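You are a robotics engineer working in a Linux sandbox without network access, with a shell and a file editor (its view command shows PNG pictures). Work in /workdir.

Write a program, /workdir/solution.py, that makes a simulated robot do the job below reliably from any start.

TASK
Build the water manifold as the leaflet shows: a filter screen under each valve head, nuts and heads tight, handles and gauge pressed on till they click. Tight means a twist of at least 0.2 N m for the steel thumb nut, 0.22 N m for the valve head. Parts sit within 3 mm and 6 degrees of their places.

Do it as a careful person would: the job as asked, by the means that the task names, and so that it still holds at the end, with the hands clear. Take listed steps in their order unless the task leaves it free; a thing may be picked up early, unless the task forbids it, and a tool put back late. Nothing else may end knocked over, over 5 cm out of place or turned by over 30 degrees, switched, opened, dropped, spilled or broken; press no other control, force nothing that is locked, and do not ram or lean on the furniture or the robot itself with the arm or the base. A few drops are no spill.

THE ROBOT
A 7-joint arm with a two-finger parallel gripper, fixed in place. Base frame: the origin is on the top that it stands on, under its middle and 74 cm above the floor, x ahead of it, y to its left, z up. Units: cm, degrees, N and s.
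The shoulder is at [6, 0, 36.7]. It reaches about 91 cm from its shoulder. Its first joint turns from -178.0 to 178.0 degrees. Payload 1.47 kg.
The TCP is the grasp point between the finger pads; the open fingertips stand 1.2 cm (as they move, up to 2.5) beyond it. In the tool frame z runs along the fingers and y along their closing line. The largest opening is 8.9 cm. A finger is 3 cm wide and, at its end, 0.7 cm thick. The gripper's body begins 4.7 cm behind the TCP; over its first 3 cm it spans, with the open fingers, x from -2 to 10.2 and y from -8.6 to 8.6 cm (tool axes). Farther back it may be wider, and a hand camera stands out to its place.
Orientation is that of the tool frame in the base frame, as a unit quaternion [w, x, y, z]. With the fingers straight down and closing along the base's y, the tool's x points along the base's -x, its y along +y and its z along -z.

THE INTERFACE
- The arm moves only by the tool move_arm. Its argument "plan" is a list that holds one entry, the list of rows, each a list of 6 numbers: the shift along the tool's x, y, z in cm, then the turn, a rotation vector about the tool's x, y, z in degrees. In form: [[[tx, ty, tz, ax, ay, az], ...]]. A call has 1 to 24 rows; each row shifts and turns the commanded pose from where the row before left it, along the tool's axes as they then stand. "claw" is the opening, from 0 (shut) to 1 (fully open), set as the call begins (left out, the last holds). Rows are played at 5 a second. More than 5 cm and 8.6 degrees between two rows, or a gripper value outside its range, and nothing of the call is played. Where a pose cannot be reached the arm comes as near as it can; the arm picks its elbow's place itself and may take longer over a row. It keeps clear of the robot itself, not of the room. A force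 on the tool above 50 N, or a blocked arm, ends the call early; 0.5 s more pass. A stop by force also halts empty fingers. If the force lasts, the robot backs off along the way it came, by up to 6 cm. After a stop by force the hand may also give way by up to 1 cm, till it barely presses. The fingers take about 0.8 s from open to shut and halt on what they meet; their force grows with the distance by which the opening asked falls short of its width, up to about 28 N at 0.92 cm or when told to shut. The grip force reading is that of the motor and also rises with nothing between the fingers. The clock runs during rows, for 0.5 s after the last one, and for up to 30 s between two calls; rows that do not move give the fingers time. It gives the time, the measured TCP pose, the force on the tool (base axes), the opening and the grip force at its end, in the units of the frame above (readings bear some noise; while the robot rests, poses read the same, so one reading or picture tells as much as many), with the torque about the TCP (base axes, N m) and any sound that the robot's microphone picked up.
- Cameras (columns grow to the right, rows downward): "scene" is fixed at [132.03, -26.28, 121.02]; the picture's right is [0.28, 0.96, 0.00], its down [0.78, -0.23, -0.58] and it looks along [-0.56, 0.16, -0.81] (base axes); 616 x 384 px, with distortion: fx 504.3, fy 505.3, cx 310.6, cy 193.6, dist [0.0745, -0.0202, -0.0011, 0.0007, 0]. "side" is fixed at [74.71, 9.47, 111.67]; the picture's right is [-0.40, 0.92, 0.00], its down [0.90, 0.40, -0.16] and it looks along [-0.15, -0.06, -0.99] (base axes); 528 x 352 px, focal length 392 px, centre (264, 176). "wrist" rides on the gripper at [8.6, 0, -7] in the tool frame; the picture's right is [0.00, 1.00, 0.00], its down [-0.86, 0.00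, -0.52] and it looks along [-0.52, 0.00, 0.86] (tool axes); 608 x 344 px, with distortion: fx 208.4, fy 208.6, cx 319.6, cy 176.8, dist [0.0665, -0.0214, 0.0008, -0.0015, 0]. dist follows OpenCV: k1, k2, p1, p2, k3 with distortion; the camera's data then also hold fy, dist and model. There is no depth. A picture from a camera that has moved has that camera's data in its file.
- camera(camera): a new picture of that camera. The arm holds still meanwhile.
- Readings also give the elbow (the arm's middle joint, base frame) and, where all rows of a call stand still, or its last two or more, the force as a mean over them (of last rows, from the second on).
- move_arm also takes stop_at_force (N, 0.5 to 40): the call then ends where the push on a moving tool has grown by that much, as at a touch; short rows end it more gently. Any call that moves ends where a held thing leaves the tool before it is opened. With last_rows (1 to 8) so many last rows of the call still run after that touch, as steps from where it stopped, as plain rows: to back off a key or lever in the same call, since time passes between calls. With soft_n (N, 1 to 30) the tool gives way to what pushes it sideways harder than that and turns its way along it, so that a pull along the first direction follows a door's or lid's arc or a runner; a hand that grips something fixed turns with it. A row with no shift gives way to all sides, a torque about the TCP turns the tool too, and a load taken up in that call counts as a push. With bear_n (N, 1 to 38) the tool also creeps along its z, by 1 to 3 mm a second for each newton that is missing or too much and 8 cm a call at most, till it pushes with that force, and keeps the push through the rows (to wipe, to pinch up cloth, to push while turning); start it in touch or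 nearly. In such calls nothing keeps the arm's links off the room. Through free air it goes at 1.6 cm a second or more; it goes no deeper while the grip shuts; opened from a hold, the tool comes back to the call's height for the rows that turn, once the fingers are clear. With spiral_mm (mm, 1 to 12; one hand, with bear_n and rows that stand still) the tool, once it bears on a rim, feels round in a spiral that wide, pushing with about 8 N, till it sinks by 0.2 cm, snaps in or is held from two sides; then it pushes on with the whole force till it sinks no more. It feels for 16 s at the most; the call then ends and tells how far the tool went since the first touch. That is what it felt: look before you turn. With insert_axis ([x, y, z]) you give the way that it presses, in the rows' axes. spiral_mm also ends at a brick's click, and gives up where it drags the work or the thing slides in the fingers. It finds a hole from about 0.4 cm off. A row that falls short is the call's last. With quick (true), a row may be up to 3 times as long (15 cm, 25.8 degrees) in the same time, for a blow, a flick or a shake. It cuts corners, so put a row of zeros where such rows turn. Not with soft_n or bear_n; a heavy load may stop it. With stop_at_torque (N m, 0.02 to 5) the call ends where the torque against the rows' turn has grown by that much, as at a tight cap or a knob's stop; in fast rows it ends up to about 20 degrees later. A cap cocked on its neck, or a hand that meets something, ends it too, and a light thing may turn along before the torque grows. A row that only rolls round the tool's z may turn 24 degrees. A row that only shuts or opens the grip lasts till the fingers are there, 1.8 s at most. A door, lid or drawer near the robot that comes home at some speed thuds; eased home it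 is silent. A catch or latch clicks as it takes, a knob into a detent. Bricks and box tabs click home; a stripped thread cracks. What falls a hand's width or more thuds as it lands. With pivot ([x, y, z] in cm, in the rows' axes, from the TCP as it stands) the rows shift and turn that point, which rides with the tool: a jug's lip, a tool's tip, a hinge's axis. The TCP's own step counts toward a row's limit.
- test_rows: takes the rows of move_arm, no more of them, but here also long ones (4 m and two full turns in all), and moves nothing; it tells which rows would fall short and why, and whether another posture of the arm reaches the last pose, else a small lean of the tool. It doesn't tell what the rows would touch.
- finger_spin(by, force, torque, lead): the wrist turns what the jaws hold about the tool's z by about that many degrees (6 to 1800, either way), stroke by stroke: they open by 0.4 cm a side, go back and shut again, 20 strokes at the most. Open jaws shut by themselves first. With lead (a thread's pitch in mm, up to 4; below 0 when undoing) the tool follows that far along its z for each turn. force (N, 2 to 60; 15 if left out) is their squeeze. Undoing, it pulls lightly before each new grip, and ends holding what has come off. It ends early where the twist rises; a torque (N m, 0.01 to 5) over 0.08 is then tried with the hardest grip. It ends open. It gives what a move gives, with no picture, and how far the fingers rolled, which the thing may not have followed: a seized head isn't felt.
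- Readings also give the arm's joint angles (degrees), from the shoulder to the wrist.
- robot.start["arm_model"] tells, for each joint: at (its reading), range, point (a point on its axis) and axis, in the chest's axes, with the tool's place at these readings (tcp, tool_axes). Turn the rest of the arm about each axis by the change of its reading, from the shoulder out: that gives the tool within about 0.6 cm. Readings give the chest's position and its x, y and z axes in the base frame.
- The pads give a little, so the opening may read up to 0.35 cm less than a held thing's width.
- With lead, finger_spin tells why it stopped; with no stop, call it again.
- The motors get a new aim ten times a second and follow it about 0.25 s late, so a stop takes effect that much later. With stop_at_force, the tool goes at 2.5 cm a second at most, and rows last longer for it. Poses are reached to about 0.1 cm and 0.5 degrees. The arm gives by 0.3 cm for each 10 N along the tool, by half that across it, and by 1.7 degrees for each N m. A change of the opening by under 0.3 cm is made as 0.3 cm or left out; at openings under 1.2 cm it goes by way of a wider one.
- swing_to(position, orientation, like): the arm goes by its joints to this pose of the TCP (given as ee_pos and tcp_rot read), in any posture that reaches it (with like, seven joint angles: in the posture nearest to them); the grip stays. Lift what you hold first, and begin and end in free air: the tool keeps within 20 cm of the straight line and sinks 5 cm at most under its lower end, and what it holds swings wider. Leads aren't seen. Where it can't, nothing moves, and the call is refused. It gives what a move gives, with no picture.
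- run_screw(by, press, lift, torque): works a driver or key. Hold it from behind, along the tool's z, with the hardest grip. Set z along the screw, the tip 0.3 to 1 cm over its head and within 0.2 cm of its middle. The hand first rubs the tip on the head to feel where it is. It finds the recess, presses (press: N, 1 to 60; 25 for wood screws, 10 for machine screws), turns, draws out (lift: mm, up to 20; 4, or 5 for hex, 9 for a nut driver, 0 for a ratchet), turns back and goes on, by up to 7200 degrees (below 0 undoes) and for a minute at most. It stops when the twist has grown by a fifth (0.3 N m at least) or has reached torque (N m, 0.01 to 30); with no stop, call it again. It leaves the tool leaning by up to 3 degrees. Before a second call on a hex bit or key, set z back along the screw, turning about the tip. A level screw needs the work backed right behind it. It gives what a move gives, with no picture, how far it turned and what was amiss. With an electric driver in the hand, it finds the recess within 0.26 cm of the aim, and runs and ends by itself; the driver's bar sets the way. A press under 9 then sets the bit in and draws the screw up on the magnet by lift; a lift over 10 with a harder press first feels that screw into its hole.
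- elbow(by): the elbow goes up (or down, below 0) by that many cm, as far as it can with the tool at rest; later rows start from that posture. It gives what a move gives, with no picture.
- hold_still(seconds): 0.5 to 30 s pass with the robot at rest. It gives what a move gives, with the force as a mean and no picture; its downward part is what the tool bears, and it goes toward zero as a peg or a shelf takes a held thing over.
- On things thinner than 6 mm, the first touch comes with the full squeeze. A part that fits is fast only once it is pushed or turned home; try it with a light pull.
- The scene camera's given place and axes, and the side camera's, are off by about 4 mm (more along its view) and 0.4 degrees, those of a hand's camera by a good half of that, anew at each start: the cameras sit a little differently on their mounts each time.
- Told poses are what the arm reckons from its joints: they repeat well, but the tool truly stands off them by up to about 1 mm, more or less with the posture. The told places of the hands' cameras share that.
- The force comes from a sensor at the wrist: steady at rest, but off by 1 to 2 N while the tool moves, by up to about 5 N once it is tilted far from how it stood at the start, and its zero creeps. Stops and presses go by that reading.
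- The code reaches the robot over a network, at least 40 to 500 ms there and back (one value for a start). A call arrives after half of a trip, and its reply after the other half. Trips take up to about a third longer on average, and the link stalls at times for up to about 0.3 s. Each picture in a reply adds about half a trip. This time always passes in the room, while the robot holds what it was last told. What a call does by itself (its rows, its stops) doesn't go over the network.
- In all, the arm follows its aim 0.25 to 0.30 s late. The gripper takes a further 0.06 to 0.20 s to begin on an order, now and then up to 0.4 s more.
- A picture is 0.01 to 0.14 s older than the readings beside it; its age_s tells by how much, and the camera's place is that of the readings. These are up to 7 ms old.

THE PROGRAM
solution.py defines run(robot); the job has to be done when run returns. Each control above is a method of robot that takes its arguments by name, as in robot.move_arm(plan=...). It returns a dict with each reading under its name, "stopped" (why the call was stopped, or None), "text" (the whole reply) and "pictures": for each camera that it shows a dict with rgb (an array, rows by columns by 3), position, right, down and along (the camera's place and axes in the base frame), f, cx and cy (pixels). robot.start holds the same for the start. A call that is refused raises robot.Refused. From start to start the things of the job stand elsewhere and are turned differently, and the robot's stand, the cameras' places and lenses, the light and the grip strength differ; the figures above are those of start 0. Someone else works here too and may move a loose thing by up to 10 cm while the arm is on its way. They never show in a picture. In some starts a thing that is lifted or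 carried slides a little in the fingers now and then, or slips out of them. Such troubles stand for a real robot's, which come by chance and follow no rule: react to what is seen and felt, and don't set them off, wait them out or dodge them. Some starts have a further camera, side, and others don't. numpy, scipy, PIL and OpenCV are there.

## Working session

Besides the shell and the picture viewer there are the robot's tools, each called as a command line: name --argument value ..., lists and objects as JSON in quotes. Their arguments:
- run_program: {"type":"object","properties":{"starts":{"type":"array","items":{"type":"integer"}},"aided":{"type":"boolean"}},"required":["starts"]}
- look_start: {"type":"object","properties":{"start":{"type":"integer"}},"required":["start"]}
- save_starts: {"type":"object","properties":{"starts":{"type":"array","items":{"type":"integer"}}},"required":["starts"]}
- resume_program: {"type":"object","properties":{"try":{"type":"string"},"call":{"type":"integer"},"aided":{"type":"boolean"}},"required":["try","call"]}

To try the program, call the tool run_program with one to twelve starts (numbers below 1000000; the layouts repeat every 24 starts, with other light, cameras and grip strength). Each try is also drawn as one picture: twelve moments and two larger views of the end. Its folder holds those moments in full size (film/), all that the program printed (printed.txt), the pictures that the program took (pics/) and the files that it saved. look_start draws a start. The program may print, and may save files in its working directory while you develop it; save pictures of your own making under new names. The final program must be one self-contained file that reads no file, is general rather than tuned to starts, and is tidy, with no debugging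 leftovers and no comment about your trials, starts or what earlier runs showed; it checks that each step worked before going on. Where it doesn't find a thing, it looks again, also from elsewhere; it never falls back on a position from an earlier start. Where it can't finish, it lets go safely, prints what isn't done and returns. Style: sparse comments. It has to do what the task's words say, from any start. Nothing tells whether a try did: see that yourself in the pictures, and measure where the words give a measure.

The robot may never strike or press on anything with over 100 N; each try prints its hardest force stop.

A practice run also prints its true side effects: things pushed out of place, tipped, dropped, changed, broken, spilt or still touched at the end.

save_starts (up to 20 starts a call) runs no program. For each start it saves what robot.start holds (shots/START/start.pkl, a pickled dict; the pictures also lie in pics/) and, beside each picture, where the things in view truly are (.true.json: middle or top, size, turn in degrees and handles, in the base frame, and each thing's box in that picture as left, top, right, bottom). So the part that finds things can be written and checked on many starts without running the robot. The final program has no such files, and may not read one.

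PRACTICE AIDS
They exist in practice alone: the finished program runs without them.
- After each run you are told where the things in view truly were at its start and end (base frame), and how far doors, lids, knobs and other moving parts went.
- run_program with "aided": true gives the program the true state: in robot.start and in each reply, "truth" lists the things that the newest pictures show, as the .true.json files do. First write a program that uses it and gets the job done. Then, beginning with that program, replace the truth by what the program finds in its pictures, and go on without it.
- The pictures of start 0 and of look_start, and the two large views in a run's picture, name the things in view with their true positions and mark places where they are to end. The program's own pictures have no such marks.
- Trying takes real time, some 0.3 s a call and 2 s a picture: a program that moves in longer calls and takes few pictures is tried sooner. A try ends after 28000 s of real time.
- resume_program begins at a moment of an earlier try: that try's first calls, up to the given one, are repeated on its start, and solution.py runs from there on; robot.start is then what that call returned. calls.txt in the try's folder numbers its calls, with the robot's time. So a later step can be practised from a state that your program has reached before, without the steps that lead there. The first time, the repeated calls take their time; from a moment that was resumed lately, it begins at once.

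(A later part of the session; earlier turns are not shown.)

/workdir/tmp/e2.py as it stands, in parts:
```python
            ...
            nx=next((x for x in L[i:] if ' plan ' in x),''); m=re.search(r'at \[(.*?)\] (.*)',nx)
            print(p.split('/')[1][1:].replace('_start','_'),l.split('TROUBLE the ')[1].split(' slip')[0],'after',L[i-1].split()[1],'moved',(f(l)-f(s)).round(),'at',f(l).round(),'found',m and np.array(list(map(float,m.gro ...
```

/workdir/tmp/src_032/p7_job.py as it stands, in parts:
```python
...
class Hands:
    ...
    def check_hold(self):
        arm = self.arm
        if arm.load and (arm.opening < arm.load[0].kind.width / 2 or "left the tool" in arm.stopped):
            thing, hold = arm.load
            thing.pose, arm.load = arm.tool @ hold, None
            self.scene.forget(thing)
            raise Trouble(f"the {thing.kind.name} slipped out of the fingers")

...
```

```bash
cd /workdir; cat src/p5_look.py
```

```text
# ---------------------------------------------------------------- looking

def joint_time(a, b):
    """About the seconds that the arm takes between postures."""
    return (np.abs(a - b) / np.array([25, 25, 40, 35, 43, 43, 43])).max(-1)


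def awkwardness(joints):
    elbow, twist, bend, roll = joints[:, 3:].T
    near_limits = ramp(np.abs(roll), 135, 170) + 1.5 * ramp(-elbow, -55, -33) + ramp(-bend, 68, 88)
    return np.abs(twist) / 70 + near_limits + 1.5 * ramp(elbow, 155, 172) + 0.4 * ramp(-np.abs(bend), -18, -5)


def downward(yaw):
    return turn(Z, yaw) @ frame(-Z, X)


def in_sight(view, shape, T, others):
    sight = view.eye - T[:3, 3]
    if length(sight) > 36 or unit(sight)[2] < 0.55 or not view.shows(view.project(T[:3, 3])):
        return False
    whole = shape.visible_edges(apply(inverse(T), view.eye), 1.5 / view.scale(T[:3, 3]))[0]
    return len(outline(view, shape, T, others)[0]) > 0.65 * len(whole)


class Eyes:
    """Takes pictures and keeps the scene up to date."""

    def __init__(self, robot, arm, scene):
        self.robot, self.arm, self.scene = robot, arm, scene
        self.mount_error = np.eye(4)
        self.clarity = 0  # the share of a true outline that this camera shows

    def snap(self):
        reply = self.robot.camera(camera="wrist")
        view = View(reply["pictures"]["wrist"], self.arm.tool, self.arm.opening)
        view.pose = view.told @ self.mount_error
        keep_view(self, view, reply)  #DEV
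        return view

    def go_to_any(self, tools, costs):
        joints, usable = self.arm.kin.postures(tools)
        costs = np.asarray(costs) + joint_time(joints, self.arm.joints) + 1.5 * awkwardness(joints)
        if self.scene.bench is not None:
            hand = apply_each(inverse(self.scene.bench) @ tools, np.outer((0, -24), Z))
            usable &= hand[..., 1].max(1) < TABLE_BACK - 6
        opening = None if self.arm.load else WIDEST
        free = (i for i in np.argsort(costs) if usable[i] and self.arm.room(joints[i], WIDEST) > 2.2)
        return any(self.arm.travel(joints[i], opening) for i in itertools.islice(free, 4))

    def look_at(self, point, reach, slant=0, side=None, skip=()):
        """A picture from about this far and this slant, if wanted from a given side; none if out of reach."""
        tools, costs = [], []
        around = point + level_grid([-1, 1], [-1, 1], 0).reshape(-1, 3)
        bodies = [(shape, inverse(T)) for shape, T in self.scene.near(point, 12, skip) + self.scene.furniture()]
        for lean, bearing in [(0, 0), *itertools.product((15, 30, 45), range(0, 360, 45))]:
            tilt = turn(turn(Z, bearing) @ Y, lean)
            eye = point + reach * tilt @ Z
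            hidden = np.any([shape.hides(apply(back, eye), apply(back, around)) for shape, back in bodies], 0).mean()
            aside = 0 if side is None else abs(wrap(bearing - side)) / 30 if lean else 4
            for back, yaw in itertools.product((0, 5, 11), range(0, 360, 30)):
                tools.append(pose(eye + back * tilt @ Z, tilt @ downward(yaw)) @ inverse(CAMERA_MOUNT))
                costs.append(abs(lean - slant) / 8 + angle(tools[-1][:3, 2], -Z) / 40 + aside + back / 3 + 8 * hidden)
        return [self.snap()] if self.go_to_any(tools, costs) else []

    def search_bracket(self, views):
        """The bracket's rough pose, from these views or else from new ones, and the views."""
        bracket = spot_bracket(views)
        for bearing in (-45, 0, 45, 90, -90):
            if bracket is not None:
                break
            place = SHOULDER + turn(Z, bearing) @ [45, 0, 0]
            if self.go_to_any([pose(place, downward(bearing + a)) for a in (-90, 0, 90)], 0):
                views = [View(self.robot.camera(camera="scene")["pictures"]["scene"]), self.snap()] + views[:3]
                bracket = spot_bracket(views[:2])
        if bracket is None:
            raise Hopeless("the bracket is nowhere to be seen")
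        return bracket, views

    def circle_bracket(self, far_views):
        """Views of the bracket from above with the hand turned different ways; finds the leaflet on the way."""
        scene, views = self.scene, []
        bearing, way = heading(scene.bracket[:3, 3] - SHOULDER), np.copysign(1, -self.arm.joints[6])
        for height, yaw in ((34, 120), (17, 90), (17, 0), (17, -90)):
            if len(views) < 2:
                scene.leaflet = find_leaflet(far_views + views, scene.bench, scene.leaflet)
            tools = [pose(apply(scene.bracket, (0, -y, height + up)), downward(bearing + way * yaw))
                     for y in (2, 7, 12) for up in (0, 5, 10)]
            if self.go_to_any(tools, 3 * np.arange(len(tools))):
                views.append(self.snap())
        return views

    def survey(self):
        """Finds the bracket, calibrates the hand camera on it and looks for the parts."""
        arm, scene = self.arm, self.scene
        arm.line(shifted(arm.tool, max(0, 35 - arm.tool[2, 3]) * Z), 4.5)
        at_start = [View(p) for name, p in self.robot.start["pictures"].items() if name != "wrist"]
        for at_hand in (at_start, [], []):
            scene.bracket, far_views = self.search_bracket(at_hand)
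            scene.bench = scene.bracket
            views = self.circle_bracket(far_views)
            if len(views) > 2:
                self.mount_error, bracket = calibrate(views, place_bracket(views[:2], [scene.bracket]))
                shares = [support([v], BRACKET, bracket, scene.furniture()) for v in views]
                note('calibrated', np.array(shares))  #DEV
                if min(shares) > 0.3:
                    break
        else:
            raise Hopeless("the bracket can't be seen well from above")
        self.clarity = np.mean(shares)
        scene.bench = scene.bracket = bracket
        scene.leaflet = find_leaflet(far_views + views, bracket, scene.leaflet)
        views += self.sweep(27)
        scene.leaflet = find_leaflet(views, bracket, scene.leaflet)
        find_missing(views, scene)

    def sweep(self, reach, slant=0):
        places = ((20, 8), (38, 2), (42, -14), (20, -18), (0, -20), (-20, -18), (-38, -12), (-38, 6), (-18, 10))
        return [v for x, y in places for v in self.look_at(apply(self.scene.bench, (x, y, 6)), reach - 4, slant)]

    def review(self, views):
        """Forgets the loose things that these views fail to show where they were."""
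        scene = self.scene
        for thing in [t for t in scene.things if not t.fitted]:
            shape, T = thing.kind.shape, thing.pose
            others = scene.near(T[:3, 3], shape.radius + 10, (thing,)) + scene.furniture()
            seeing = [v for v in views if in_sight(v, shape, T, others)]
            if seeing and support(seeing, shape, T, others) < 0.1:
                note('   forget', thing.kind.name, T[:3, 3], support(seeing, shape, T, others))  #DEV
                scene.forget(thing)

    def inspect(self, thing):
        """Looks closely at a thing and corrects its kind and pose; tells whether it is there."""
        scene, point = self.scene, thing.pose[:3, 3]
        family = next(f for f in FAMILIES if thing.kind in f)
        reach = 23 if thing.kind.long else 17
        views = self.look_at(point, reach, 15, skip=(thing,))
        if not views:
            thing.failures += 1
            raise Trouble(f"the {thing.kind.name} can't be looked at")
        side = heading(views[0].eye - point)
        best = NOTHING
        for turns in ((150,), (-90, 70)):
            for by in turns:
                views += self.look_at(point, reach, 33, side + by, (thing,))
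            scene.things.remove(thing)
            self.review(views)
            sightings = [Sighting(v, scene) for v in views]
            spot = np.r_[point[:2], scene.ground(point[None])]
            kinds = [k for k in family if len(scene.of(k)) < k.count or not all(t.fitted for t in scene.of(k))]
            matches = (recognise(sightings, scene, k, spot, [thing.pose] * (k is thing.kind)) for k in kinds)
            best = max(matches, key=merit)
            scene.things.append(thing)
            if best.support > SURE - 0.05 or best.support < 0.12:
                break
        note('   inspect', thing.kind.name, len(views), best.merit, best.support, best.kind and best.kind.name, best.kind and versus(best.pose))  #DEV
        if best.support < LIKELY or best.merit < LEAST_MERIT:
            scene.forget(thing)
            find_missing(views, scene, [family], LIKELY + 0.08, 4)
            return False
        thing.kind, thing.pose, thing.support = best.kind, scene.settled(best.kind, best.pose), best.support
        find_missing(views, scene, least=SURE - 0.08, tries=2)
        return True

    def search(self, kind, effort):
        """Looks for a part of this kind: first round where one was last seen, then everywhere."""
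        scene = self.scene
        family = next(f for f in FAMILIES if kind in f)
        note('   search', kind.name, effort)  #DEV
        if effort == 0 and kind in scene.last_seen:
            centre = scene.last_seen[kind] * (1, 1, 0) + 5 * Z
            views = [v for side in (0, 120, 240) for v in self.look_at(centre + 6 * turn(Z, side) @ X, 23, 15, side)]
        else:
            views = self.sweep(24 + 4 * (effort % 3), 15 * (effort % 2))
            views += [v for x in (-8, 8) for v in self.look_at(apply(scene.bracket, (x, 0, 12)), 17)]
        self.review(views)
        find_missing(views, scene, [family])
        for spot in likely_spots([Sighting(v, scene) for v in views], scene, kind)[:2 + effort]:
            if scene.loose(kind):
                break
            closer = [v for side in (0, 180) for v in self.look_at(spot + 1.5 * Z, 17, 20, side + 60 * effort)]
            find_missing(closer, scene, [family], tries=3)

    def locate(self, kind):
        """A loose part of this kind, freshly seen from close by."""
        efforts = iter(range(4))
        for _ in range(12):
            if not self.scene.loose(kind):
                if (effort := next(efforts, None)) is None:
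                    break
                self.search(kind, effort)
                continue
            thing = min(self.scene.loose(kind), key=lambda t: (t.failures, distance(t.pose, self.arm.tool)))
            if self.inspect(thing) and thing.kind is kind:
                return thing
        raise Hopeless(f"no {kind.name} is to be found")

    def examine(self, kind, seat):
        """The part that has come to lie in or on a seat, as seen from three sides; None if the seat is empty."""
        scene, shape = self.scene, kind.shape
        place = scene.bracket @ seat @ pose(kind.entered * Z)
        former = [t for t in scene.loose(kind) if distance(t.pose, place) < 2.5]
        views = [v for side in (0, 120, 240) for v in self.look_at(place[:3, 3], 17 + 6 * kind.long, 30, side, former)]
        if not views:
            raise Trouble(f"the seat of the {kind.name} can't be looked at")
        seen = self.align(views, place[:3, 3], [(shape, place)])
        for thing in former:
            scene.forget(thing)
        others = scene.near(place[:3, 3], shape.radius + 8)
        starts = [seen @ seat @ flat_pose(0, 0, z, yaw)
                  for z in np.linspace(kind.home, kind.rim, 3) for yaw in kind.yaws]
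        fits = [(refit(views, shape, T, others, cm=0.2, degrees=20), 1) for T in starts]
        fits += [(fit(views, shape, functools.partial(nudged, T), [0.1, 0.1, 0.1, 1e-3, 1e-3, 0.2], others), 1.15)
                 for T in starts]
        caught = [seen @ seat @ flat_pose(0, 0, kind.rim - 0.4, side) @ pose(0.3 * X, turn(Y, 27))
                  for side in range(0, 360, 60) if not kind.long]
        fits += [(refit(views, shape, T, others, cm=0.3, degrees=20), 0.9) for T in caught]
        T = max(fits, key=lambda f: f[1] * support(views, shape, f[0], others))[0]
        note('   examine', kind.name, len(views), support(views, shape, T, others), (inverse(seen @ seat) @ T)[:3, 3], angle(T[:3, 2], Z), versus(T))  #DEV
        if support(views, shape, T, others) < 0.3 or self.port_empty(views, kind, T):
            return None
        scene.things.append(Thing(kind, scene.bracket @ inverse(seen) @ T))
        return scene.things[-1]

    def port_empty(self, views, kind, T):
        """A bare port has much the outline of a screen in it, but not its white top."""
        top = T[:3, 3] + 1.3 * T[:3, 2] + level_grid(*[(-0.3, 0, 0.3)] * 2, 0)
        colours = [sample(mat_colours(v, self.scene.bench), v.project(top)) for v in views]
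        return kind is SCREENS and paint_match(np.array(colours), "white").mean() < 0.5

    def recheck(self, thing):
        """The thing's pose as seen from here, if it is still in its place."""
        view, shape = self.snap(), thing.kind.shape
        others = self.scene.near(thing.pose[:3, 3], shape.radius + 8, (thing,))
        slack = [0.3, 0.3, 0.02 if thing.kind.long else 1e-4]
        T = fit([view], shape, sliding(thing.pose), slack, others)
        note('   recheck', twist_between(thing.pose, T)[:3], support([view], shape, T, others), versus(T))  #DEV
        if support([view], shape, T, others) < max(0.55 * thing.support, 0.15):
            raise Trouble(f"the {thing.kind.name} isn't where it was")
        return T

    def measure_hold(self, view, taken):
        """Corrects the load's pose in the fingers where the view shows that it has slid since it was taken."""
        arm = self.arm
        thing, hold = arm.load
        shape, expected = thing.kind.shape, arm.tool @ hold
        marks = edge_support(view, shape, expected)

        def slid(start, x):
            across, along, pitch = start + x
            return arm.tool @ nudged(hold, np.array([across, 0, along, 0, pitch, 0]))

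        def doubt(T):
            slide = twist_between(arm.tool @ taken, T)
            size = 0.08 * length(slide[:3]) ** 2 + 0.15 * max(0, slide[2]) + 0.25 * length(slide[3:])
            return size * min(1, marks.sum() / (0.35 * len(marks) + 1))

        def gain(T):
            found = edge_support(view, shape, T)
            return (found.sum() - marks.sum()) / max(len(found), len(marks), 1) + doubt(expected) - doubt(T)

        starts = [(0, 0, 0), twist_between(hold, taken)[::2], *itertools.product((-1.2, 0, 1.2), [0], (-0.2, 0.2)),
                  *itertools.product((-0.6, 0, 0.6), (-0.4, 0.4, 1), [0])]
        fits = [fit([view], shape, functools.partial(slid, start), [0.4, 0.4, 0.1]) for start in starts]
        best = max(fits, key=lambda T: gain(T) + 0.04 * (T is fits[0]))
        pixels = length(view.project(apply(best, shape.corners)) - view.project(apply(expected, shape.corners)))
        slip = twist_between(hold, inverse(arm.tool) @ best)  #DEV
        note('   hold', gain(best) > 0.08 and pixels.mean() > 1.6, 'slip', slip[[0, 2]], np.degrees(slip[4]), 'sup', marks.mean(), gain(best), 'px', pixels.mean(), 'true', versus(arm.tool @ hold, arm.tool))  #DEV
        if gain(best) > 0.08 and pixels.mean() > 1.6:
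            arm.load = thing, inverse(arm.tool) @ best

    def align(self, views, point, others):
        """The bracket's pose as these views show it round a point."""
        scene = self.scene
        shape = scene.assembly(point)
        T = fit(views, shape, functools.partial(nudged, scene.bracket), [0.3, 0.3, 0.1, 1e-4, 1e-4, 0.004], others)
        note('   align', twist_between(scene.bracket, T)[:3], support(views, shape, T, others))  #DEV
        if support(views, shape, T, others) < 0.5 * self.clarity or distance(T, scene.bracket) > 0.4:
            raise Displaced("the bracket isn't where it was")
        return T

    def refind_bracket(self):
        """Looks for the bracket, with what is fitted to it, round its former place."""
        scene = self.scene
        centre = apply(scene.bracket, MAT_TOP * Z)
        views = [v for side in (0, 120, 240) for v in self.look_at(centre + 8 * Z, 24, 15, side)]
        shape = scene.assembly(centre + 30 * Z)
        bare = Scene()
        bare.bench, bare.leaflet = scene.bench, scene.leaflet
        marks = Shape(*(s for s in shape.solids if s.colour in ("steel", "black", "brass")))
        patch = Patch([Sighting(v, bare) for v in views], Kind("bracket", marks, 1, "pale", []), centre, 14)
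        if patch.views:
            turned = (scene.bracket @ flat_pose(0, 0, 0, yaw) for yaw in range(-80, 81, 4))
            rough = max(map(patch.best_shift, turned), key=operator.itemgetter(0))[1]
            close = place_bracket(views, [scene.bracket, rough], shape)
            found = fit(views, shape, sliding(close), [0.5, 0.5, 0.05])
            if distance(found, scene.bracket) < 0.15:
                self.clarity *= 0.85
            scene.move_bracket(found)
            note('   refound', (inverse(scene.bench) @ scene.bracket)[:3, 3], support(views, shape, scene.bracket))  #DEV

    def confirm(self, thing, seat):
        """Checks in a picture that a part sits in its seat; returns its pose as seen from here."""
        scene, kind, view = self.scene, thing.kind, self.snap()
        place = seat @ pose(np.clip(thing.pose[2, 3], kind.home, kind.entered) * Z)
        seen = self.align([view], thing.pose[:3, 3], [(kind.shape, scene.bracket @ place)])
        others = scene.near(thing.pose[:3, 3], kind.shape.radius + 8, (thing,))
        fits = [fit([view], kind.shape, sliding(seen @ place @ flat_pose(0, 0, 0, yaw)), [0.3, 0.3, 0.2], others)
                for yaw in kind.yaws]
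        share, T = max(((support([view], kind.shape, T, others), T) for T in fits), key=lambda pair: pair[0])
        note('   confirm', share, (inverse(seen @ seat) @ T)[:3, 3], heading((inverse(seen @ seat) @ T)[:3, 0]), versus(T))  #DEV
        if share < 0.25 or self.port_empty([view], kind, T) or not sits(kind, inverse(seen @ seat) @ T):
            raise Trouble(f"the {kind.name} doesn't sit in its place")
        thing.pose = scene.bracket @ inverse(seen) @ T
        return T


def sits(kind, T):
    """Whether a pose, taken in its seat's frame, is that of a seated part."""
    upright = abs(T[2, 2]) if kind in (CLAMPS, SCREENS) else T[2, 2]
    askew = wrap(heading(T[:3, 0]), 180 if kind is CLAMPS else 360) if kind.long else 0
    return (length(T[:2, 3]) < 0.3 and kind.home - 0.3 < T[2, 3] < kind.entered + 0.3
            and upright > np.cos(np.radians(6)) and abs(askew) < 5)
```

```bash
cd /workdir; cat src/p45_detect.py
```

```text
# ---------------------------------------------------------------- finding the loose parts

LIKELY, SURE = 0.22, 0.48  # shares of an outline that lie on edges in the pictures
LEAST_MERIT = 0.006
Match = collections.namedtuple("Match", "merit support kind pose")
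NOTHING = Match(0, 0, None, None)
merit = operator.attrgetter("merit")
DOUBT = {"steel": 0.3, "white": 0.35, "brown": 0.3}


def paint_match(colours, paint):
    """How well log colours, taken relative to the mat's, agree with a paint: 0 to 1."""
    r, g, b = np.moveaxis(colours, -1, 0)
    if paint == "red":
        return ramp(r - g - np.maximum(g - b, 0), 0.25, 0.5)
    if paint == "blue":
        return ramp(b - r, 0.6, 0.85)
    if paint == "brass":
        return ramp(g - b, 0.14, 0.3)
    if paint == "brown":
        return ramp(r - g, 0.09, 0.15) * ramp(g - r, -0.45, -0.3)
    if paint == "black":
        return ramp(-g, 0.5, 0.9) * ramp(b - g, -0.2, -0.05)
    if paint == "hole":
        return ramp(-g, 0.3, 0.9)
    pale = ramp(b - r, 0.1, 0.2) * ramp(r - b, -0.85, -0.6)
    if paint == "mesh":
        return ramp(0.3 * pale - g, 0.15, 0.5) * ramp(b - g, -0.2, -0.05)
    if paint == "steel":
        return np.maximum(pale, 0.6 * ramp(-g, 0.2, 0.7) * ramp(b - g, -0.2, -0.05)) * ramp(g, -1.6, -1.2)
    return pale * (ramp(g, -0.45, -0.2) if paint == "white" else ramp(g, -1.4, -1))


class Sighting:
    """A view, with those of its pixels set aside that known things explain."""

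    def __init__(self, view, scene):
        self.view, self.colours = view, mat_colours(view, scene.bench)
        self.free = view.clear.copy()
        self.wooden = np.ones_like(self.free)
        coarse = level_grid(np.arange(0.5, view.size[0], 2), np.arange(0.5, view.size[1], 2), 0)[..., :2]
        beneath = apply(inverse(scene.bench), view.on_level(coarse, 0))[:, 1].reshape(coarse.shape[:2])
        self.wooden[cv2.resize(beneath, view.size) < TABLE_EDGE + 0.25] = 0
        for shape, T in scene.furniture() + scene.bodies():
            self.explain(shape, T)

    def explain(self, shape, T):
        covered = np.zeros_like(self.free)
        for solid in shape.solids:
            self.view.fill(covered, apply(T, solid.corners), 1 if solid is BRACKET.solids[0] else 2)
        covered = cv2.dilate(covered, np.ones((5, 5), np.uint8))
        self.wooden[covered > 0] = 0
        self.free[covered > 1] = 0

    def evidence(self, points, paints):
        """For each paint: how well the pixels at these points match it, and whether they can tell."""
        pixels = self.view.project(points)
        colours, free, wooden = (sample(image, pixels) for image in (self.colours, self.free, self.wooden))
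        return [(paint_match(colours, p), free if p in ("red", "blue", "brass", "hole") else free * wooden)
                for p in paints]

    def worth(self, point, radius):
        """How much this view tells about a place."""
        pixels = self.view.project(point + level_grid(*[np.linspace(-0.6, 0.6, 5) * radius] * 2, 0))
        steep = unit(self.view.eye - point)[2]
        return sample(self.free, pixels).mean() * ramp(steep, 0.4, 0.7) / np.linalg.norm(self.view.eye - point)


def likely_spots(sightings, scene, kind):
    """Places where the kind's paint shows in most views, the likeliest first."""
    grid = apply(scene.bench, level_grid(np.arange(-70, 64, 0.5), np.arange(TABLE_EDGE - 1, 36, 0.5), 0))
    grid[..., 2] = scene.ground(grid)
    heat = 0
    for rise in (1.3, min(np.ptp(kind.shape.corners[:, 2]), 4)):
        total, weight = 0, 0.3
        for sighting in sightings:
            (match, telling), = sighting.evidence(grid + rise * Z, [kind.paint])
            share = telling * np.minimum(30 / np.linalg.norm(sighting.view.eye - grid, axis=2), 1.2) ** 4
            total, weight = total + share * match, weight + share
        heat = np.maximum(heat, (total / weight) ** 2)
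    blur = min(kind.shape.radius, 5) * 0.7
    heat = ndimage.gaussian_filter(heat, blur) - 0.7 * ndimage.gaussian_filter(heat, 2.5 * blur)
    peaks = (heat == ndimage.maximum_filter(heat, int(3 * blur) | 1)) & (heat > 0.02) & (STAND.gap(grid + 8 * Z) > 0)
    return grid[peaks][np.argsort(-heat[peaks])]


class Patch:
    """The best views of one place, laid flat on a level through it, to match painted outlines against."""

    def __init__(self, sightings, kind, spot, span):
        self.shape, self.centre = kind.shape, spot + 1.2 * Z
        self.step = np.clip(self.shape.radius / 12, 0.14, 0.4)
        self.half = int((self.shape.radius + 2) / self.step)
        self.span = int(span / self.step)
        self.paints = list(dict.fromkeys(s.colour for s in self.shape.solids))
        marks = self.step * np.arange(-self.half - self.span, self.half + self.span + 1)
        worth = [s.worth(self.centre, self.shape.radius) for s in sightings]
        self.sightings = [sightings[i] for i in np.argsort(worth)[:-5:-1] if worth[i] > 0.3 * max(worth)]
        self.views, self.maps = [s.view for s in self.sightings], []
        doubts = [DOUBT.get(p, 0.5) for p in self.paints] + [0]
        for sighting in self.sightings:
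            found = sighting.evidence(self.centre + level_grid(marks, marks, 0), self.paints + [kind.paint])
            layers = [(match - doubt) * telling for (match, telling), doubt in zip(found, doubts)]
            self.maps.append(np.float32(np.dstack(layers) * unit(sighting.view.eye - self.centre)[2]))

    def template(self, eye, T):
        canvas = np.zeros((2 * self.half + 1, 2 * self.half + 1, len(self.paints) + 1), np.float32)
        layers = np.eye(canvas.shape[2])
        facing = np.sign((eye - T[:3, 3]) @ T[:3, 2])
        hulls = []
        for solid in sorted(self.shape.solids, key=lambda s: (s.corners[:, 2] * facing).max()):
            rays = apply(T, solid.corners) - eye
            flat = (eye + rays * (self.centre[2] - eye[2]) / rays[:, 2:] - T[:3, 3])[:, :2]
            hulls.append((cv2.convexHull(np.int32((flat / self.step + self.half) * 8 + 0.5)), solid.colour))
        cv2.polylines(canvas, [h for h, _ in hulls], True, -0.5 * layers[-1], 5, shift=3)
        for hull, paint in hulls:
            cv2.fillConvexPoly(canvas, hull, layers[self.paints.index(paint)] * (1 + 3 * (paint == "hole")), shift=3)
        return canvas

    def scores(self, T):
        """The area that the pose explains, less the area that speaks against it, for each level shift."""
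        total = sum(cv2.matchTemplate(m, self.template(v.eye, T), cv2.TM_CCORR) for v, m in zip(self.views, self.maps))
        return total * self.step ** 2 / len(self.views)

    def best_shift(self, T):
        _, score, _, cell = cv2.minMaxLoc(self.scores(T))
        return score, shifted(T, np.r_[(np.array(cell) - self.span) * self.step, 0])

    def score(self, T):
        cell = (T[:2, 3] - self.centre[:2]) / self.step + self.span
        return sample(self.scores(T), cell[None, None]).item()


def holes_shown(sightings, shape, T):
    """Above 0 where the holes that should be in sight look dark, below 0 where they don't."""
    holes = np.array([s.corners.mean(0) for s in shape.solids if s.colour == "hole"]).reshape(-1, 3)
    total = 0
    for sighting in sightings if len(holes) else ():
        eye = apply(inverse(T), sighting.view.eye)
        (dark, telling), = sighting.evidence(apply(T, holes)[None], ["hole"])
        total += np.sum((dark - 0.4) * telling * ~shape.hides(eye, holes)) * ramp(abs(unit(eye)[2]), 0.3, 0.6)
    return np.clip(total / len(sightings), -0.4, 0.4)


def recognise(sightings, scene, kind, spot, guesses=()):
    """The likeliest pose of a part of this kind near a spot."""
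    shape = kind.shape
    for span in ([shape.radius, 1.6] if kind.long else [shape.radius]):
        patch = Patch(sightings, kind, spot, span)
        if not patch.views:
            return NOTHING
        marks = np.linspace(-1, 1, 3) * min(shape.radius + 0.5, 4)
        levels = np.unique(scene.ground(spot + level_grid(marks, marks, 0)))
        trials = [patch.best_shift(pose((*spot[:2], level - (shape.corners @ R[2]).min()), R))
                  for R in kind.rests for level in levels]
        trials.sort(key=lambda t: -t[0])
        spot = np.r_[trials[0][1][:2, 3], spot[2]]
    others = scene.near(spot, shape.radius + 3)

    def rated(T, odds):
        edges = support(patch.views, shape, T, others)
        afloat = scene.gap(apply(T, shape.cloud))
        odds *= np.exp(2 * holes_shown(patch.sightings, shape, T)) / (1 + (afloat / 0.6) ** 2)
        return Match(odds * patch.score(T) * edges ** 3, edges, kind, T)

    def settled(T):
        level = fit(patch.views, shape, functools.partial(nudged, T), [0.6, 0.6, 0.2, 1e-3, 1e-3, 0.4], others,
                    reaches=(3, 2, 1.5))
        free = refit(patch.views, shape, level, others, reaches=(2.5, 1.5, 1.2))
        return max(rated(level, 1.25), rated(free, 1), key=merit)

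    best, begun = max([NOTHING, *map(settled, guesses)], key=merit), []
    for score, T in trials:
        alike = [S for S in begun if np.allclose(S[2], T[2], atol=0.01)]
        sure = best.support > SURE
        if score <= 0.3 * trials[0][0] or len(begun) >= (5 if sure or best.support < LIKELY else 12):
            break
        if len(alike) < (2 if sure else 8) and all(angle(T[:3, 2], S[:3, 2]) > 30 for S in alike):
            begun.append(T)
            best = max(best, settled(T), key=merit)
    if kind is CLAMPS and best.kind:
        other = settled(best.pose @ rolled(90 * (not kind.face(best.pose)) - roll_of(best.pose)))
        best = max(best, other, key=lambda m: m.merit * np.exp(4 * holes_shown(patch.sightings, shape, m.pose)))
    elif kind.long and best.support > 0.12 and (best.support < SURE or abs(roll_of(best.pose)) > 10):
        upright = best.pose @ rolled(-roll_of(best.pose))
        for T, roll in itertools.product((upright, upright @ HALF_TURN), (*kind.faces, ON_OUTLETS)):
            best = max(best, settled(T @ rolled(roll)), key=merit)
    tilt = 8 if kind.long else 18
    for axis, degrees in ((Y, tilt), (Y, -tilt), (X, tilt), (X, -tilt), (Z, 1.4 * tilt)):
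        if best.support > LIKELY and (best.support < SURE or len(levels) > 1):
            best = max(best, settled(best.pose @ pose(rotation=turn(axis, degrees))), key=merit)
    return best


def find_missing(views, scene, families=FAMILIES, least=LIKELY, tries=8):
    """Adds to the scene those parts that it lacks and the views show."""
    families = [f for f in families if any(len(scene.of(k)) < k.count for k in f)]
    sightings = [Sighting(v, scene) for v in views if families]
    for family in families:
        tried = {}
        while wanted := [k for k in family if len(scene.of(k)) < k.count]:
            best = NOTHING
            for spot in likely_spots(sightings, scene, wanted[0])[:tries]:
                if tuple(spot) not in tried:
                    tried[tuple(spot)] = [recognise(sightings, scene, k, spot) for k in wanted]
                best = max(best, *(m for m in tried[tuple(spot)] if m.kind in wanted), NOTHING, key=merit)
                if best.support > SURE:
                    break
            if best.support < least or best.merit < LEAST_MERIT:
                break
            scene.things.append(Thing(best.kind, best.pose))
            scene.things[-1].info = best.merit, best.support, []  #DEV
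            for sighting in sightings:
                sighting.explain(best.kind.shape, best.pose)
            tried = {s: m for s, m in tried.items() if length(s - best.pose[:3, 3]) > 3 * best.kind.shape.radius}
```

```bash
cd /workdir; grep -H "TROUBLE.*slipped" runs/0*/log.txt | sed 's/  */ /g; s/runs.//; s/.log.txt//; s/TROUBLE the//; s/slipped out of the fingers//; s/F \[.*gap/gap/' | cut -c1-110
```

```text
017_start3:149  valve head  t 1545.3 B [ 35.03 -13.03 9.32] gap 0.0 stopped in row 4: the held thing left the 
018_start15:114  valve head  t 1251.0 B [-21.84 6.96 9.33] gap 0.0 
018_start21:112  valve head  t 1239.7 B [28.98 -6.89 9.24] gap 0.0 
018_start7: 80  valve head  t 881.0 B [-20.99 0.49 9.62] gap 0.0 stopped in row 21: the held thing left the to
018_start9: 96  valve head  t 978.7 B [31.4 -5.7 9.49] gap 0.0 stopped in row 4: the held thing left the tool
022_start13: 66  thumb nut  t 550.0 B [-20.62 4.9 9.12] gap 0.0 stopped in row 5: the held thing left the tool
022_start20: 83  thumb nut  t 691.6 B [10.27 0.16 15.22] gap 0.0 stopped in row 8: the held thing left the too
023_start16:188  valve head  t 1578.9 B [39.85 4.34 8.19] gap 0.0 stopped in row 3: the held thing left the to
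024_start20: 92  valve head  t 1004.9 B [ 25.7 -18.29 8.66] gap 1.64 stopped in row 5: the held thing left the
027_start57: 22  cold bar  t 142.1 B [-9.06 -2.83 16.29] gap 0.0 stopped in row 6: the held thing left the too
027_start57: 52  cold bar  t 259.3 B [-17.66 -0.49 11.46] gap 0.0 stopped in row 5: the held thing left the to
028_start48:152  blue handle  t 1623.3 B [ 32.89 -13.15 12.22] gap 0.0 stopped in row 5: the held thing left t
028_start58: 25  cold bar  t 159.8 B [-29.31 1.9 9.46] gap 0.0 stopped in row 5: the held thing left the tool
028_start58: 33  cold bar  t 207.5 B [-29.26 1.89 9.51] gap 0.0 stopped in row 5: the held thing left the tool
028_start58:150  valve head  t 1373.3 B [21.42 -3.02 11.91] gap 0.0 stopped in row 5: the held thing left the 
028_start58:158  valve head  t 1417.0 B [ 22.3 -13.3 9.42] gap 1.95 stopped in row 5: the held thing left the 
028_start58:216  red handle  t 1904.2 B [21.78 -0.4 9.07] gap 0.0 stopped in row 5: the held thing left the to
028_start69: 33  clamp bar  t 218.3 B [-35.12 -13.93 7.23] gap 0.0 stopped in row 3: the held thing left the t
028_start70: 15  hot bar  t 110.2 B [-29.26 9.9 9.52] gap 0.0 stopped in row 5: the held thing left the tool
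028_start70: 91  valve head  t 886.8 B [ 7.34 13.18 9.35] gap 0.0 stopped in row 5: the held thing left the to
030_start100: 59  thumb nut  t 496.4 B [-10.62 0.05 15.16] gap 0.0 stopped in row 5: the held thing left the t
030_start60: 94  valve head  t 1034.1 B [35.5 -2.72 9.26] gap 0.92 stopped in row 5: the held thing left the t
030_start60:116  valve head  t 1377.4 B [ 34.74 -17. 9.09] gap 0.0 stopped in row 5: the held thing left the t
030_start60:127  valve head  t 1441.2 B [ 35.11 -11.91 9.22] gap 0.0 stopped in row 5: the held thing left the
030_start65: 16  hot bar  t 119.0 B [-6.67 4.62 15.14] gap 0.0 stopped in row 6: the held thing left the tool
030_start67: 29  clamp bar  t 194.6 B [-36.12 -5.91 9.5 ] gap 0.0 stopped in row 5: the held thing left the to
030_start68:112  valve head  t 1253.4 B [ 37.38 -20.19 8.53] gap 0.0 stopped in row 5: the held thing left the
030_start68:138  valve head  t 1526.3 B [ 22.99 -13.06 9.32] gap 0.0 stopped in row 5: the held thing left the
030_start68:174  blue handle  t 1861.7 B [35.47 -0.09 9.19] gap 2.0 stopped in row 5: the held thing left the 
031_start49: 47  gauge  t 1809.8 B [-21.38 -15.97 11.03] gap 2.44 stopped in row 5: the held thing left the to
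032_start120: 95  valve head  t 965.2 B [ 8.07 -6.3 14.56] gap 0.0 stopped in row 4: the held thing left the t
032_start121: 27  clamp bar  t 169.0 B [-38.4 -6.25 9.43] gap 0.0 stopped in row 5: the held thing left the to
032_start122: 15  hot bar  t 104.6 B [-37.26 8.76 9.44] gap 0.0 stopped in row 5: the held thing left the tool
032_start122: 21  hot bar  t 151.7 B [-36.96 8.65 9.51] gap 0.0 stopped in row 5: the held thing left the tool
032_start124:105  valve head  t 1046.2 B [-21.84 1.57 9.89] gap 0.0 stopped in row 9: the held thing left the 
032_start129: 34  clamp bar  t 202.7 B [-23.45 -5.53 13.66] gap 0.0 stopped in row 4: the held thing left the 
032_start129:130  valve head  t 1114.5 B [ 36.47 -12.69 6.58] gap 2.08 stopped in row 3: the held thing left t
032_start130:102  valve head  t 1155.6 B [ 31.26 -10.59 12.33] gap 0.0 the held thing left the tool
032_start131: 84  valve head  t 827.8 B [ 22.97 -11.66 9.27] gap 0.0 stopped in row 5: the held thing left the
032_start131:125  valve head  t 1374.2 B [ 30.58 -13.1 9.33] gap 0.0 stopped in row 5: the held thing left the
033_start134:169  red handle  t 1683.2 B [14.22 -1.15 15.55] gap 0.0 stopped in row 5: the held thing left the
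033_start137: 46  thumb nut  t 424.9 B [-23.38 -16.39 9.41] gap 0.0 stopped in row 5: the held thing left the 
033_start137: 89  valve head  t 804.3 B [-9.93 12.52 10.94] gap 0.92 stopped in row 9: the held thing left the
033_start138:107  valve head  t 1120.7 B [ 8.95 -7.02 13.33] gap 0.0 stopped in row 4: the held thing left the
033_start142: 15  hot bar  t 101.2 B [-29.16 10.03 9.38] gap 0.0 stopped in row 5: the held thing left the too
033_start143: 21  cold bar  t 155.7 B [-42.23 0.2 9.5 ] gap 0.0 stopped in row 5: the held thing left the tool
033_start143: 53  clamp bar  t 399.7 B [-20.79 -5.96 12.43] gap 0.0 stopped in row 8: the held thing left the 
033_start143: 63  clamp bar  t 448.6 B [-15.82 -4.74 11.64] gap 0.0 stopped in row 5: the held thing left the 
033_start143:160  valve head  t 1673.4 B [33.96 3.6 9.32] gap 1.96 stopped in row 5: the held thing left the t
```

```bash
cd /workdir; cat src/p1_parts.py; cat src/devtools.py; cat f3.py
```

```text
# ---------------------------------------------------------------- the things of the job

MAT_TOP = 1.2
MAT_SPAN = (-42, 42, -18, 14)
TABLE_EDGE, TABLE_BACK = -22.3, 46
BAR_Y, STUD_X, PORT_X, PORT_TOP = 4.4, 10.3, 5.5, 2.7
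SEAT_Z, SADDLE_TOP, STUD_TOP = 2.7, 4.6, 7.7
ON_OUTLETS = 28  # the roll of a bar that leans on its side outlets
HALF_TURN = flat_pose(0, 0, 0, 180)
ALONG_X = pose(rotation=turn(Y, 90))


def twice(*solids):
    return [*solids, *(s.at(HALF_TURN) for s in solids)]


def hole(radius, z, way=1):
    return drum(radius, z, z + 0.02 * way, "hole", sides=16)


def bracket_shape():
    saddle = twice(box(9.52, 11.1, -7.18, 7.18, 1.7, SEAT_Z, "black"),
                   box(9.52, 11.1, -3.0, 3.0, SEAT_Z, SADDLE_TOP, "black"),
                   box(9.52, 11.1, 5.8, 7.18, SEAT_Z, SADDLE_TOP, "black"),
                   box(9.52, 11.1, -7.18, -5.8, SEAT_Z, SADDLE_TOP, "black"),
                   drum(0.27, SADDLE_TOP, STUD_TOP, "steel", sides=12).at(pose((STUD_X, 0, 0))))
    return Shape(box(-13.45, 13.45, -9.45, 8.45, MAT_TOP, 1.7, "steel"),
                 box(-8.5, 8.5, 3.2, 5.6, 1.7, 1.72, "red"), box(-2.2, 2.2, 0.3, 1.7, 1.7, 1.72, "red"),
                 box(-8.5, 8.5, -5.6, -3.2, 1.7, 1.72, "blue"), box(-2.2, 2.2, -8.9, -7.5, 1.7, 1.72, "blue"), *saddle)


def bar_shape(colour):
    def octagon(flat, x0, x1, paint):
        return drum(flat / np.cos(np.pi / 8), x0, x1, paint, sides=8, phase=22.5).at(ALONG_X)

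    solids = [octagon(1.3, -11.3, 11.3, "brass"),
              *twice(octagon(1.6, 8.1, 9.4, colour), drum(1.2, 11.3, 12.48, "brass").at(ALONG_X))]
    for x in (-PORT_X, PORT_X):
        solids += [s.at(pose((x, 0, 0))) for s in (drum(1.18, 0.6, PORT_TOP, "brass"), hole(0.83, PORT_TOP))]
        solids.append(drum(0.7, 1.3, 2.7, "brass").at(pose((x, 0, 0.2), turn(X, 90))))
    if colour == "blue":
        solids += [drum(0.86, 1.1, PORT_TOP, "brass"), hole(0.56, PORT_TOP)]
    return Shape(*solids)


def handle_shape(colour):
    ring = np.array([turn(Z, a) @ (1.83, y, 0) for a in (0, 90, 180, 270) for y in (-0.15, 0.15)])
    lobes = Solid(ring - 0.4 * Z, ring + 0.9 * Z, True, colour)
    return Shape(lobes, lobes.at(flat_pose(0, 0, 0, 45)), drum(0.9, -0.9, -0.4, colour),
                 drum(0.71, 0.9, 0.94, "white"), hole(0.38, -0.9, -1))


BRACKET = bracket_shape()
HOT_BAR, COLD_BAR = bar_shape("red"), bar_shape("blue")
CLAMP = Shape(box(-6.6, 6.6, -0.75, 0.75, -0.7, 0.7, "steel"), hole(0.35, 0.7), hole(0.35, -0.7, -1))
NUT = Shape(drum(1.23, -0.4, 0.89, "steel"), drum(0.73, -0.89, -0.4, "steel"), hole(0.29, 0.89), hole(0.29, -0.89, -1))
SCREEN = Shape(drum(0.74, -0.6, 0.6, "mesh"), *(drum(0.75, 0.6 * s, 1.3 * s, "white", top=0.65) for s in (1, -1)))
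HEAD = Shape(drum(1.79, -2.45, -0.2, "brass", sides=6, phase=30), drum(1.58, -0.2, 0.15, "brass", top=1.44),
             drum(1.02, 0.15, 1.32, "brass"), drum(0.34, 1.32, 2.42, "brass"), hole(1.28, -2.45, -1))
RED_HANDLE, BLUE_HANDLE = handle_shape("red"), handle_shape("blue")
GAUGE = Shape(drum(1.98, 0.4, 2.0, "black"), drum(1.83, 2.0, 2.04, "white"), drum(0.74, -0.3, 0.4, "brass"),
              drum(0.47, -2.0, -0.3, "brass"))
RING = Shape(drum(1.6, -0.7, 0.7, "brown"), hole(0.55, 0.7))


def resting(tilts, yaws, spins=(0,), about=Y):
    return [turn(Z, yaw) @ turn(about, tilt) @ turn(Z, spin) for tilt in tilts for yaw in yaws for spin in spins]


class Kind:
    """A sort of part.

    paint and rests: its telling colour and the ways it may lie.
    width and band: its width in the jaws and the span of its z that they may hold.
    floor: the lowest z of the part that the fingertips may reach at its seat.
    heights: its height where it would meet the seat's rim, where it is entered, and where it is home.
    """

    def __init__(self, name, shape, count, paint, rests, width=0, band=(), floor=0, heights=(0, 0, 0), thread=None):
        self.name, self.shape, self.count, self.paint, self.rests = name, shape, count, paint, rests
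        self.width, self.band, self.floor, self.thread = width, band, floor, thread
        self.rim, self.entered, self.home = heights
        self.long = shape.radius > 4
        self.yaws = (0, 20, 40) if shape is HEAD else (0,)
        self.faces = (0, -90) if shape is CLAMP else (0, -45, -90, -180, -230) if self.long else (0,)

    def face(self, T):
        """The roll that goes with the face on which a bar in this pose lies; 0 where it is the right way up."""
        return min(self.faces, key=lambda face: abs(wrap(roll_of(T) - face, 180 if self.shape is CLAMP else 360)))


Thread = collections.namedtuple("Thread", "lead torque")
ROUND, FINE = range(0, 360, 20), range(0, 360, 6)
HOT, COLD = (Kind(name, shape, 1, "brass", resting([0], FINE), 2.6, (-0.7, 0.55), -1.7, (5.9, 4.1, 4.1))
             for name, shape in (("hot bar", HOT_BAR), ("cold bar", COLD_BAR)))
CLAMPS = Kind("clamp bar", CLAMP, 2, "pale", resting([0, 90], FINE[:30], about=X) + resting([10], FINE),
              1.5, (-0.5, 0.7), -1.2, (8.4, 6.1, 6.1))
NUTS = Kind("thumb nut", NUT, 2, "pale", resting([0, 180], [0]) + resting([90], ROUND),
            2.4, (-0.4, 0.89), -0.65, (8.6, 8.3, 7.7), Thread(1.0, 0.28))
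SCREENS = Kind("filter screen", SCREEN, 4, "pale", resting([0], [0]) + resting([90], ROUND[:9]),
               1.5, (0.2, 1.3), -0.8, (8.1, 6.7, 6.7))
HEADS = Kind("valve head", HEAD, 4, "brass", resting([0], ROUND[:3]) + resting([65, 90, 110, 130], ROUND, [30]),
             3.6, (-1.7, -0.2), -2.2, (9.25, 8.95, 8.2), Thread(2.0, 0.31))
REDS, BLUES = (Kind(paint + " handle", shape, 2, paint, resting([0, 180], [0, 15, 30]) + resting([30, 90], ROUND),
                    3.7, (-0.4, 0.9), -1.6, (11.5, 10.6, 10.5))
               for paint, shape in (("red", RED_HANDLE), ("blue", BLUE_HANDLE)))
GAUGES = Kind("gauge", GAUGE, 1, "pale", resting([0, 180], [0]) + resting([55, 90], ROUND),
              3.9, (0.4, 2.0), -1.0, (8.8, 7.58, 7.35))
RINGS = Kind("ring", RING, 1, "brown", resting([0], [0]))
FAMILIES = [(HOT, COLD), (GAUGES,), (CLAMPS,), (REDS,), (BLUES,), (HEADS,), (RINGS,), (NUTS, SCREENS)]

BENCH = Shape(box(-150, 150, TABLE_EDGE, 60, -4, 0), box(*MAT_SPAN, 0, MAT_TOP))
LEAFLET = Shape(Solid([(-21.1, 0, 0.4), (21.1, 0, 0.4), (21.1, 0.05, 0.4), (-21.1, 0.05, 0.4)],
                      [(-21.1, 15.1, 26.5), (21.1, 15.1, 26.5), (21.1, 15.15, 26.5), (-21.1, 15.15, 26.5)]))
LEAFLET_STAND = Shape(Solid([(-21.2, -0.3, 0), (21.2, -0.3, 0), (21.2, 17, 0), (-21.2, 17, 0)],
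                            [(-21.2, 15.1, 26.7), (21.2, 15.1, 26.7), (21.2, 17, 26.7), (-21.2, 17, 26.7)]))
SHOULDER = np.array([6.0, 0.0, 36.7])
STAND = Shape(box(-18, 12.5, -13.3, 22.2, 6.8, 10), drum(10, 0, 7, sides=12),
              drum(6.4, 10, 12, sides=12).at(pose((6, 0, 0))),
              drum(5.2, 12, 32, sides=12).at(pose((6, 0, 0))),
              drum(3.5, 10, 120, sides=12).at(pose((-10.9, 16.5, 0))))
CAMERA_MOUNT = pose((8.55, 0, -7.03), frame((-0.517, 0, 0.856), Y))


@functools.lru_cache(None)
def hand_model(gap):
    """The hand's shape and points on its edges, in the tool frame."""
    tip, inner = tip_depth(gap), gap / 2
    wedge = Solid(slab(1.55, inner, inner + 2.9, tip - 6), slab(1.55, inner, inner + 0.7, tip))
    shape = Shape(*twice(wedge, *finger_solids(gap)[2:4]),
                  box(-2, 2, -3, 3, -7.7, -4.7), box(-3.9, 3.9, -5.5, 5.5, -15, -7.7),
                  box(-5.6, -3.9, -2, 2, -14.5, -8), box(3.9, 8, -1.2, 1.2, -14.5, -8),
                  box(-2.2, 2.2, -2.2, 2.2, -2.7, 0).at(CAMERA_MOUNT), drum(4.4, -26, -15, sides=8))
    return shape, np.vstack([shape.corners, shape.wire(2.0)])

import pickle, time, glob, resource
VIEWS=[]; TRUTH=[]; T0=time.time(); JOB=[None]
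np.set_printoptions(suppress=True,linewidth=200)
class Counting:
    def __init__(s,robot):
        s.robot,s.n,s.Refused,s.start,s.ck=robot,0,robot.Refused,robot.start,None
        if robot.start['t']>0:
            r=robot.hold_still(seconds=.5)
            cks=[pickle.load(open(f,'rb')) for f in glob.glob('/workdir/runs/*/ck*.pkl')]
            s.ck=min(cks,key=lambda c:abs(c['t']-r['t'])/100+length(c['pos']-r['ee_pos']))
            s.start={**s.ck['start'],**r,'arm_model':s.ck['start']['arm_model']}; s.n=s.ck['call']+1
    def __getattr__(s,name):
        def call(**k):
            s.n+=1; r=getattr(s.robot,name)(**k)
            pickle.dump((s.n,name,k,{a:b for a,b in r.items() if a not in('pictures','truth')}),open('trace.pkl','ab'))
            return r
        return call
def checkpoint(job,steps):
    sc,r=job.scene,job.arm.robot; i=len(STEPS)-len(steps)
    note('== step',i,steps[0][0].name,steps[0][1:],'call',r.n,'t',job.arm.reply['t'],'wall',round(time.time()-T0),'cpu',round(time.process_time()),'mem',resource.getrusage(0).ru_maxrss//1000,'things',len(sc.things))
    pickle.dump(dict(t=job.arm.reply['t'],pos=job.arm.tool[:3,3],call=r.n,step=i,start={k:v for k,v in r.start.items() if k!='pictures'},err=job.eyes.mount_error,clarity=job.eyes.clarity,bench=sc.bench,bracket=sc.bracket,leaflet=sc.leaflet,things=[(t.kind.name,t.pose,t.fitted) for t in sc.things]),open('ck%02d.pkl'%i,'wb'))
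def resumed(job,steps):
    JOB[0]=job; c=job.arm.robot.ck
    if c is None: return
    K={k.name:k for f in FAMILIES for k in f}; sc=job.scene
    sc.bench,sc.bracket,sc.leaflet,job.eyes.mount_error=c['bench'],c['bracket'],c['leaflet'],c['err']
    for n,T,f in c['things']: sc.things.append(Thing(K[n],T)); sc.things[-1].fitted=f
    job.eyes.clarity=c.get('clarity',.62)
    del steps[:c['step']]; job.eyes.survey=lambda:None
def keep_view(eyes,view,reply):
    TRUTH[:]=reply.get('truth') or []; sc=eyes.scene; load=eyes.arm.load
    d=dict(truth=reply.get('truth'),png=cv2.imencode('.png',view.rgb)[1],told=view.told,pose=view.pose,tool=view.tool,gap=eyes.arm.opening,joints=eyes.arm.joints,t=eyes.arm.reply['t'],focal=view.focal,centre=view.centre,dist=view.dist,bench=sc.bench,bracket=sc.bracket,leaflet=sc.leaflet,
      things=[(t.kind.name,t.pose,t.fitted) for t in sc.things],load=(sc.things.index(load[0]),load[1]) if load else None)
    pickle.dump(d,open('w%03d.pkl'%len(VIEWS),'wb')); VIEWS.append(0)
def versus(T,frame=None):
    if not TRUTH: return ''
    t=min(TRUTH,key=lambda t:length(t['centre']-T[:3,3])); d=t['centre']-T[:3,3]
    if length(d)>3: return '?'
    return '%s %s tilt %s/%.0f'%(t['name'][-6:],np.round(d if frame is None else d@frame[:3,:3],2),t['tilt'],angle(T[:3,2],Z))
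def note(*a):
    print('%3d'%(len(VIEWS)-1),*[np.round(x,2) if isinstance(x,(np.ndarray,float)) else x for x in a],file=open('log.txt','a'))
def say(tag,arm,*more):
    r=arm.reply; B=arm.scene.bracket
    note('    '+tag,*more,'t',r['t'],'B',apply(inverse(B),r['ee_pos']) if B is not None else '','F',r['force'],'gap',r['finger_gap'],(r['stopped'] or '').split(';')[0].replace('the force on the tool changed by as much as was asked','touch'),*['%s: %s'%(k,r[k]) for k in r if k in('heard','fingers rolled') or 'first touch' in k])
def probe(job,kind,seat): pass
def fault(job,kind,seat): pass
DONE=set()
def _drop(job,kind,seat,roll,h):
    th=job.eyes.locate(kind); H=job.hands; arm=job.arm
    g=job.planner.grasp(th,job.planner.rest_goal(th,0,0)); H.take(th,g)
    if h is None:
        T=H.carry(g.goal)[0]; H.lower(T@inverse(arm.load[1]),.6,.4,3)
        th.pose=arm.tool@arm.load[1]; arm.load=None; arm.grip(kind.width+1.4)
        H.tip_over(th,roll); H.rise(5)
    else:
        T=H.carry(g.goal)[0]; C=arm.tool@arm.load[1]
        arm.line(shifted(C,h*Z)@rolled(roll)@inverse(arm.load[1]))
        th.pose=arm.tool@arm.load[1]; arm.load=None; arm.grip(8); H.rise(4); job.scene.forget(th)
    note('FAULT',kind.name,roll,h)
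def probe(job,kind,seat):
    k=(kind.name,round(seat[0,3]))
    if k in DONE or not kind.long: 
        if not kind.long: raise Hopeless('enough')
        return
    DONE.add(k)
    try:
        if kind is HOT: _drop(job,kind,seat,-45,-3)
        if kind is COLD: _drop(job,kind,seat,-50,1)
        if kind is CLAMPS: _drop(job,kind,seat,90 if k[1]>0 else -50,None if k[1]>0 else 2)
    except Trouble as e: note('injection trouble',str(e)); job.hands.recover()
```

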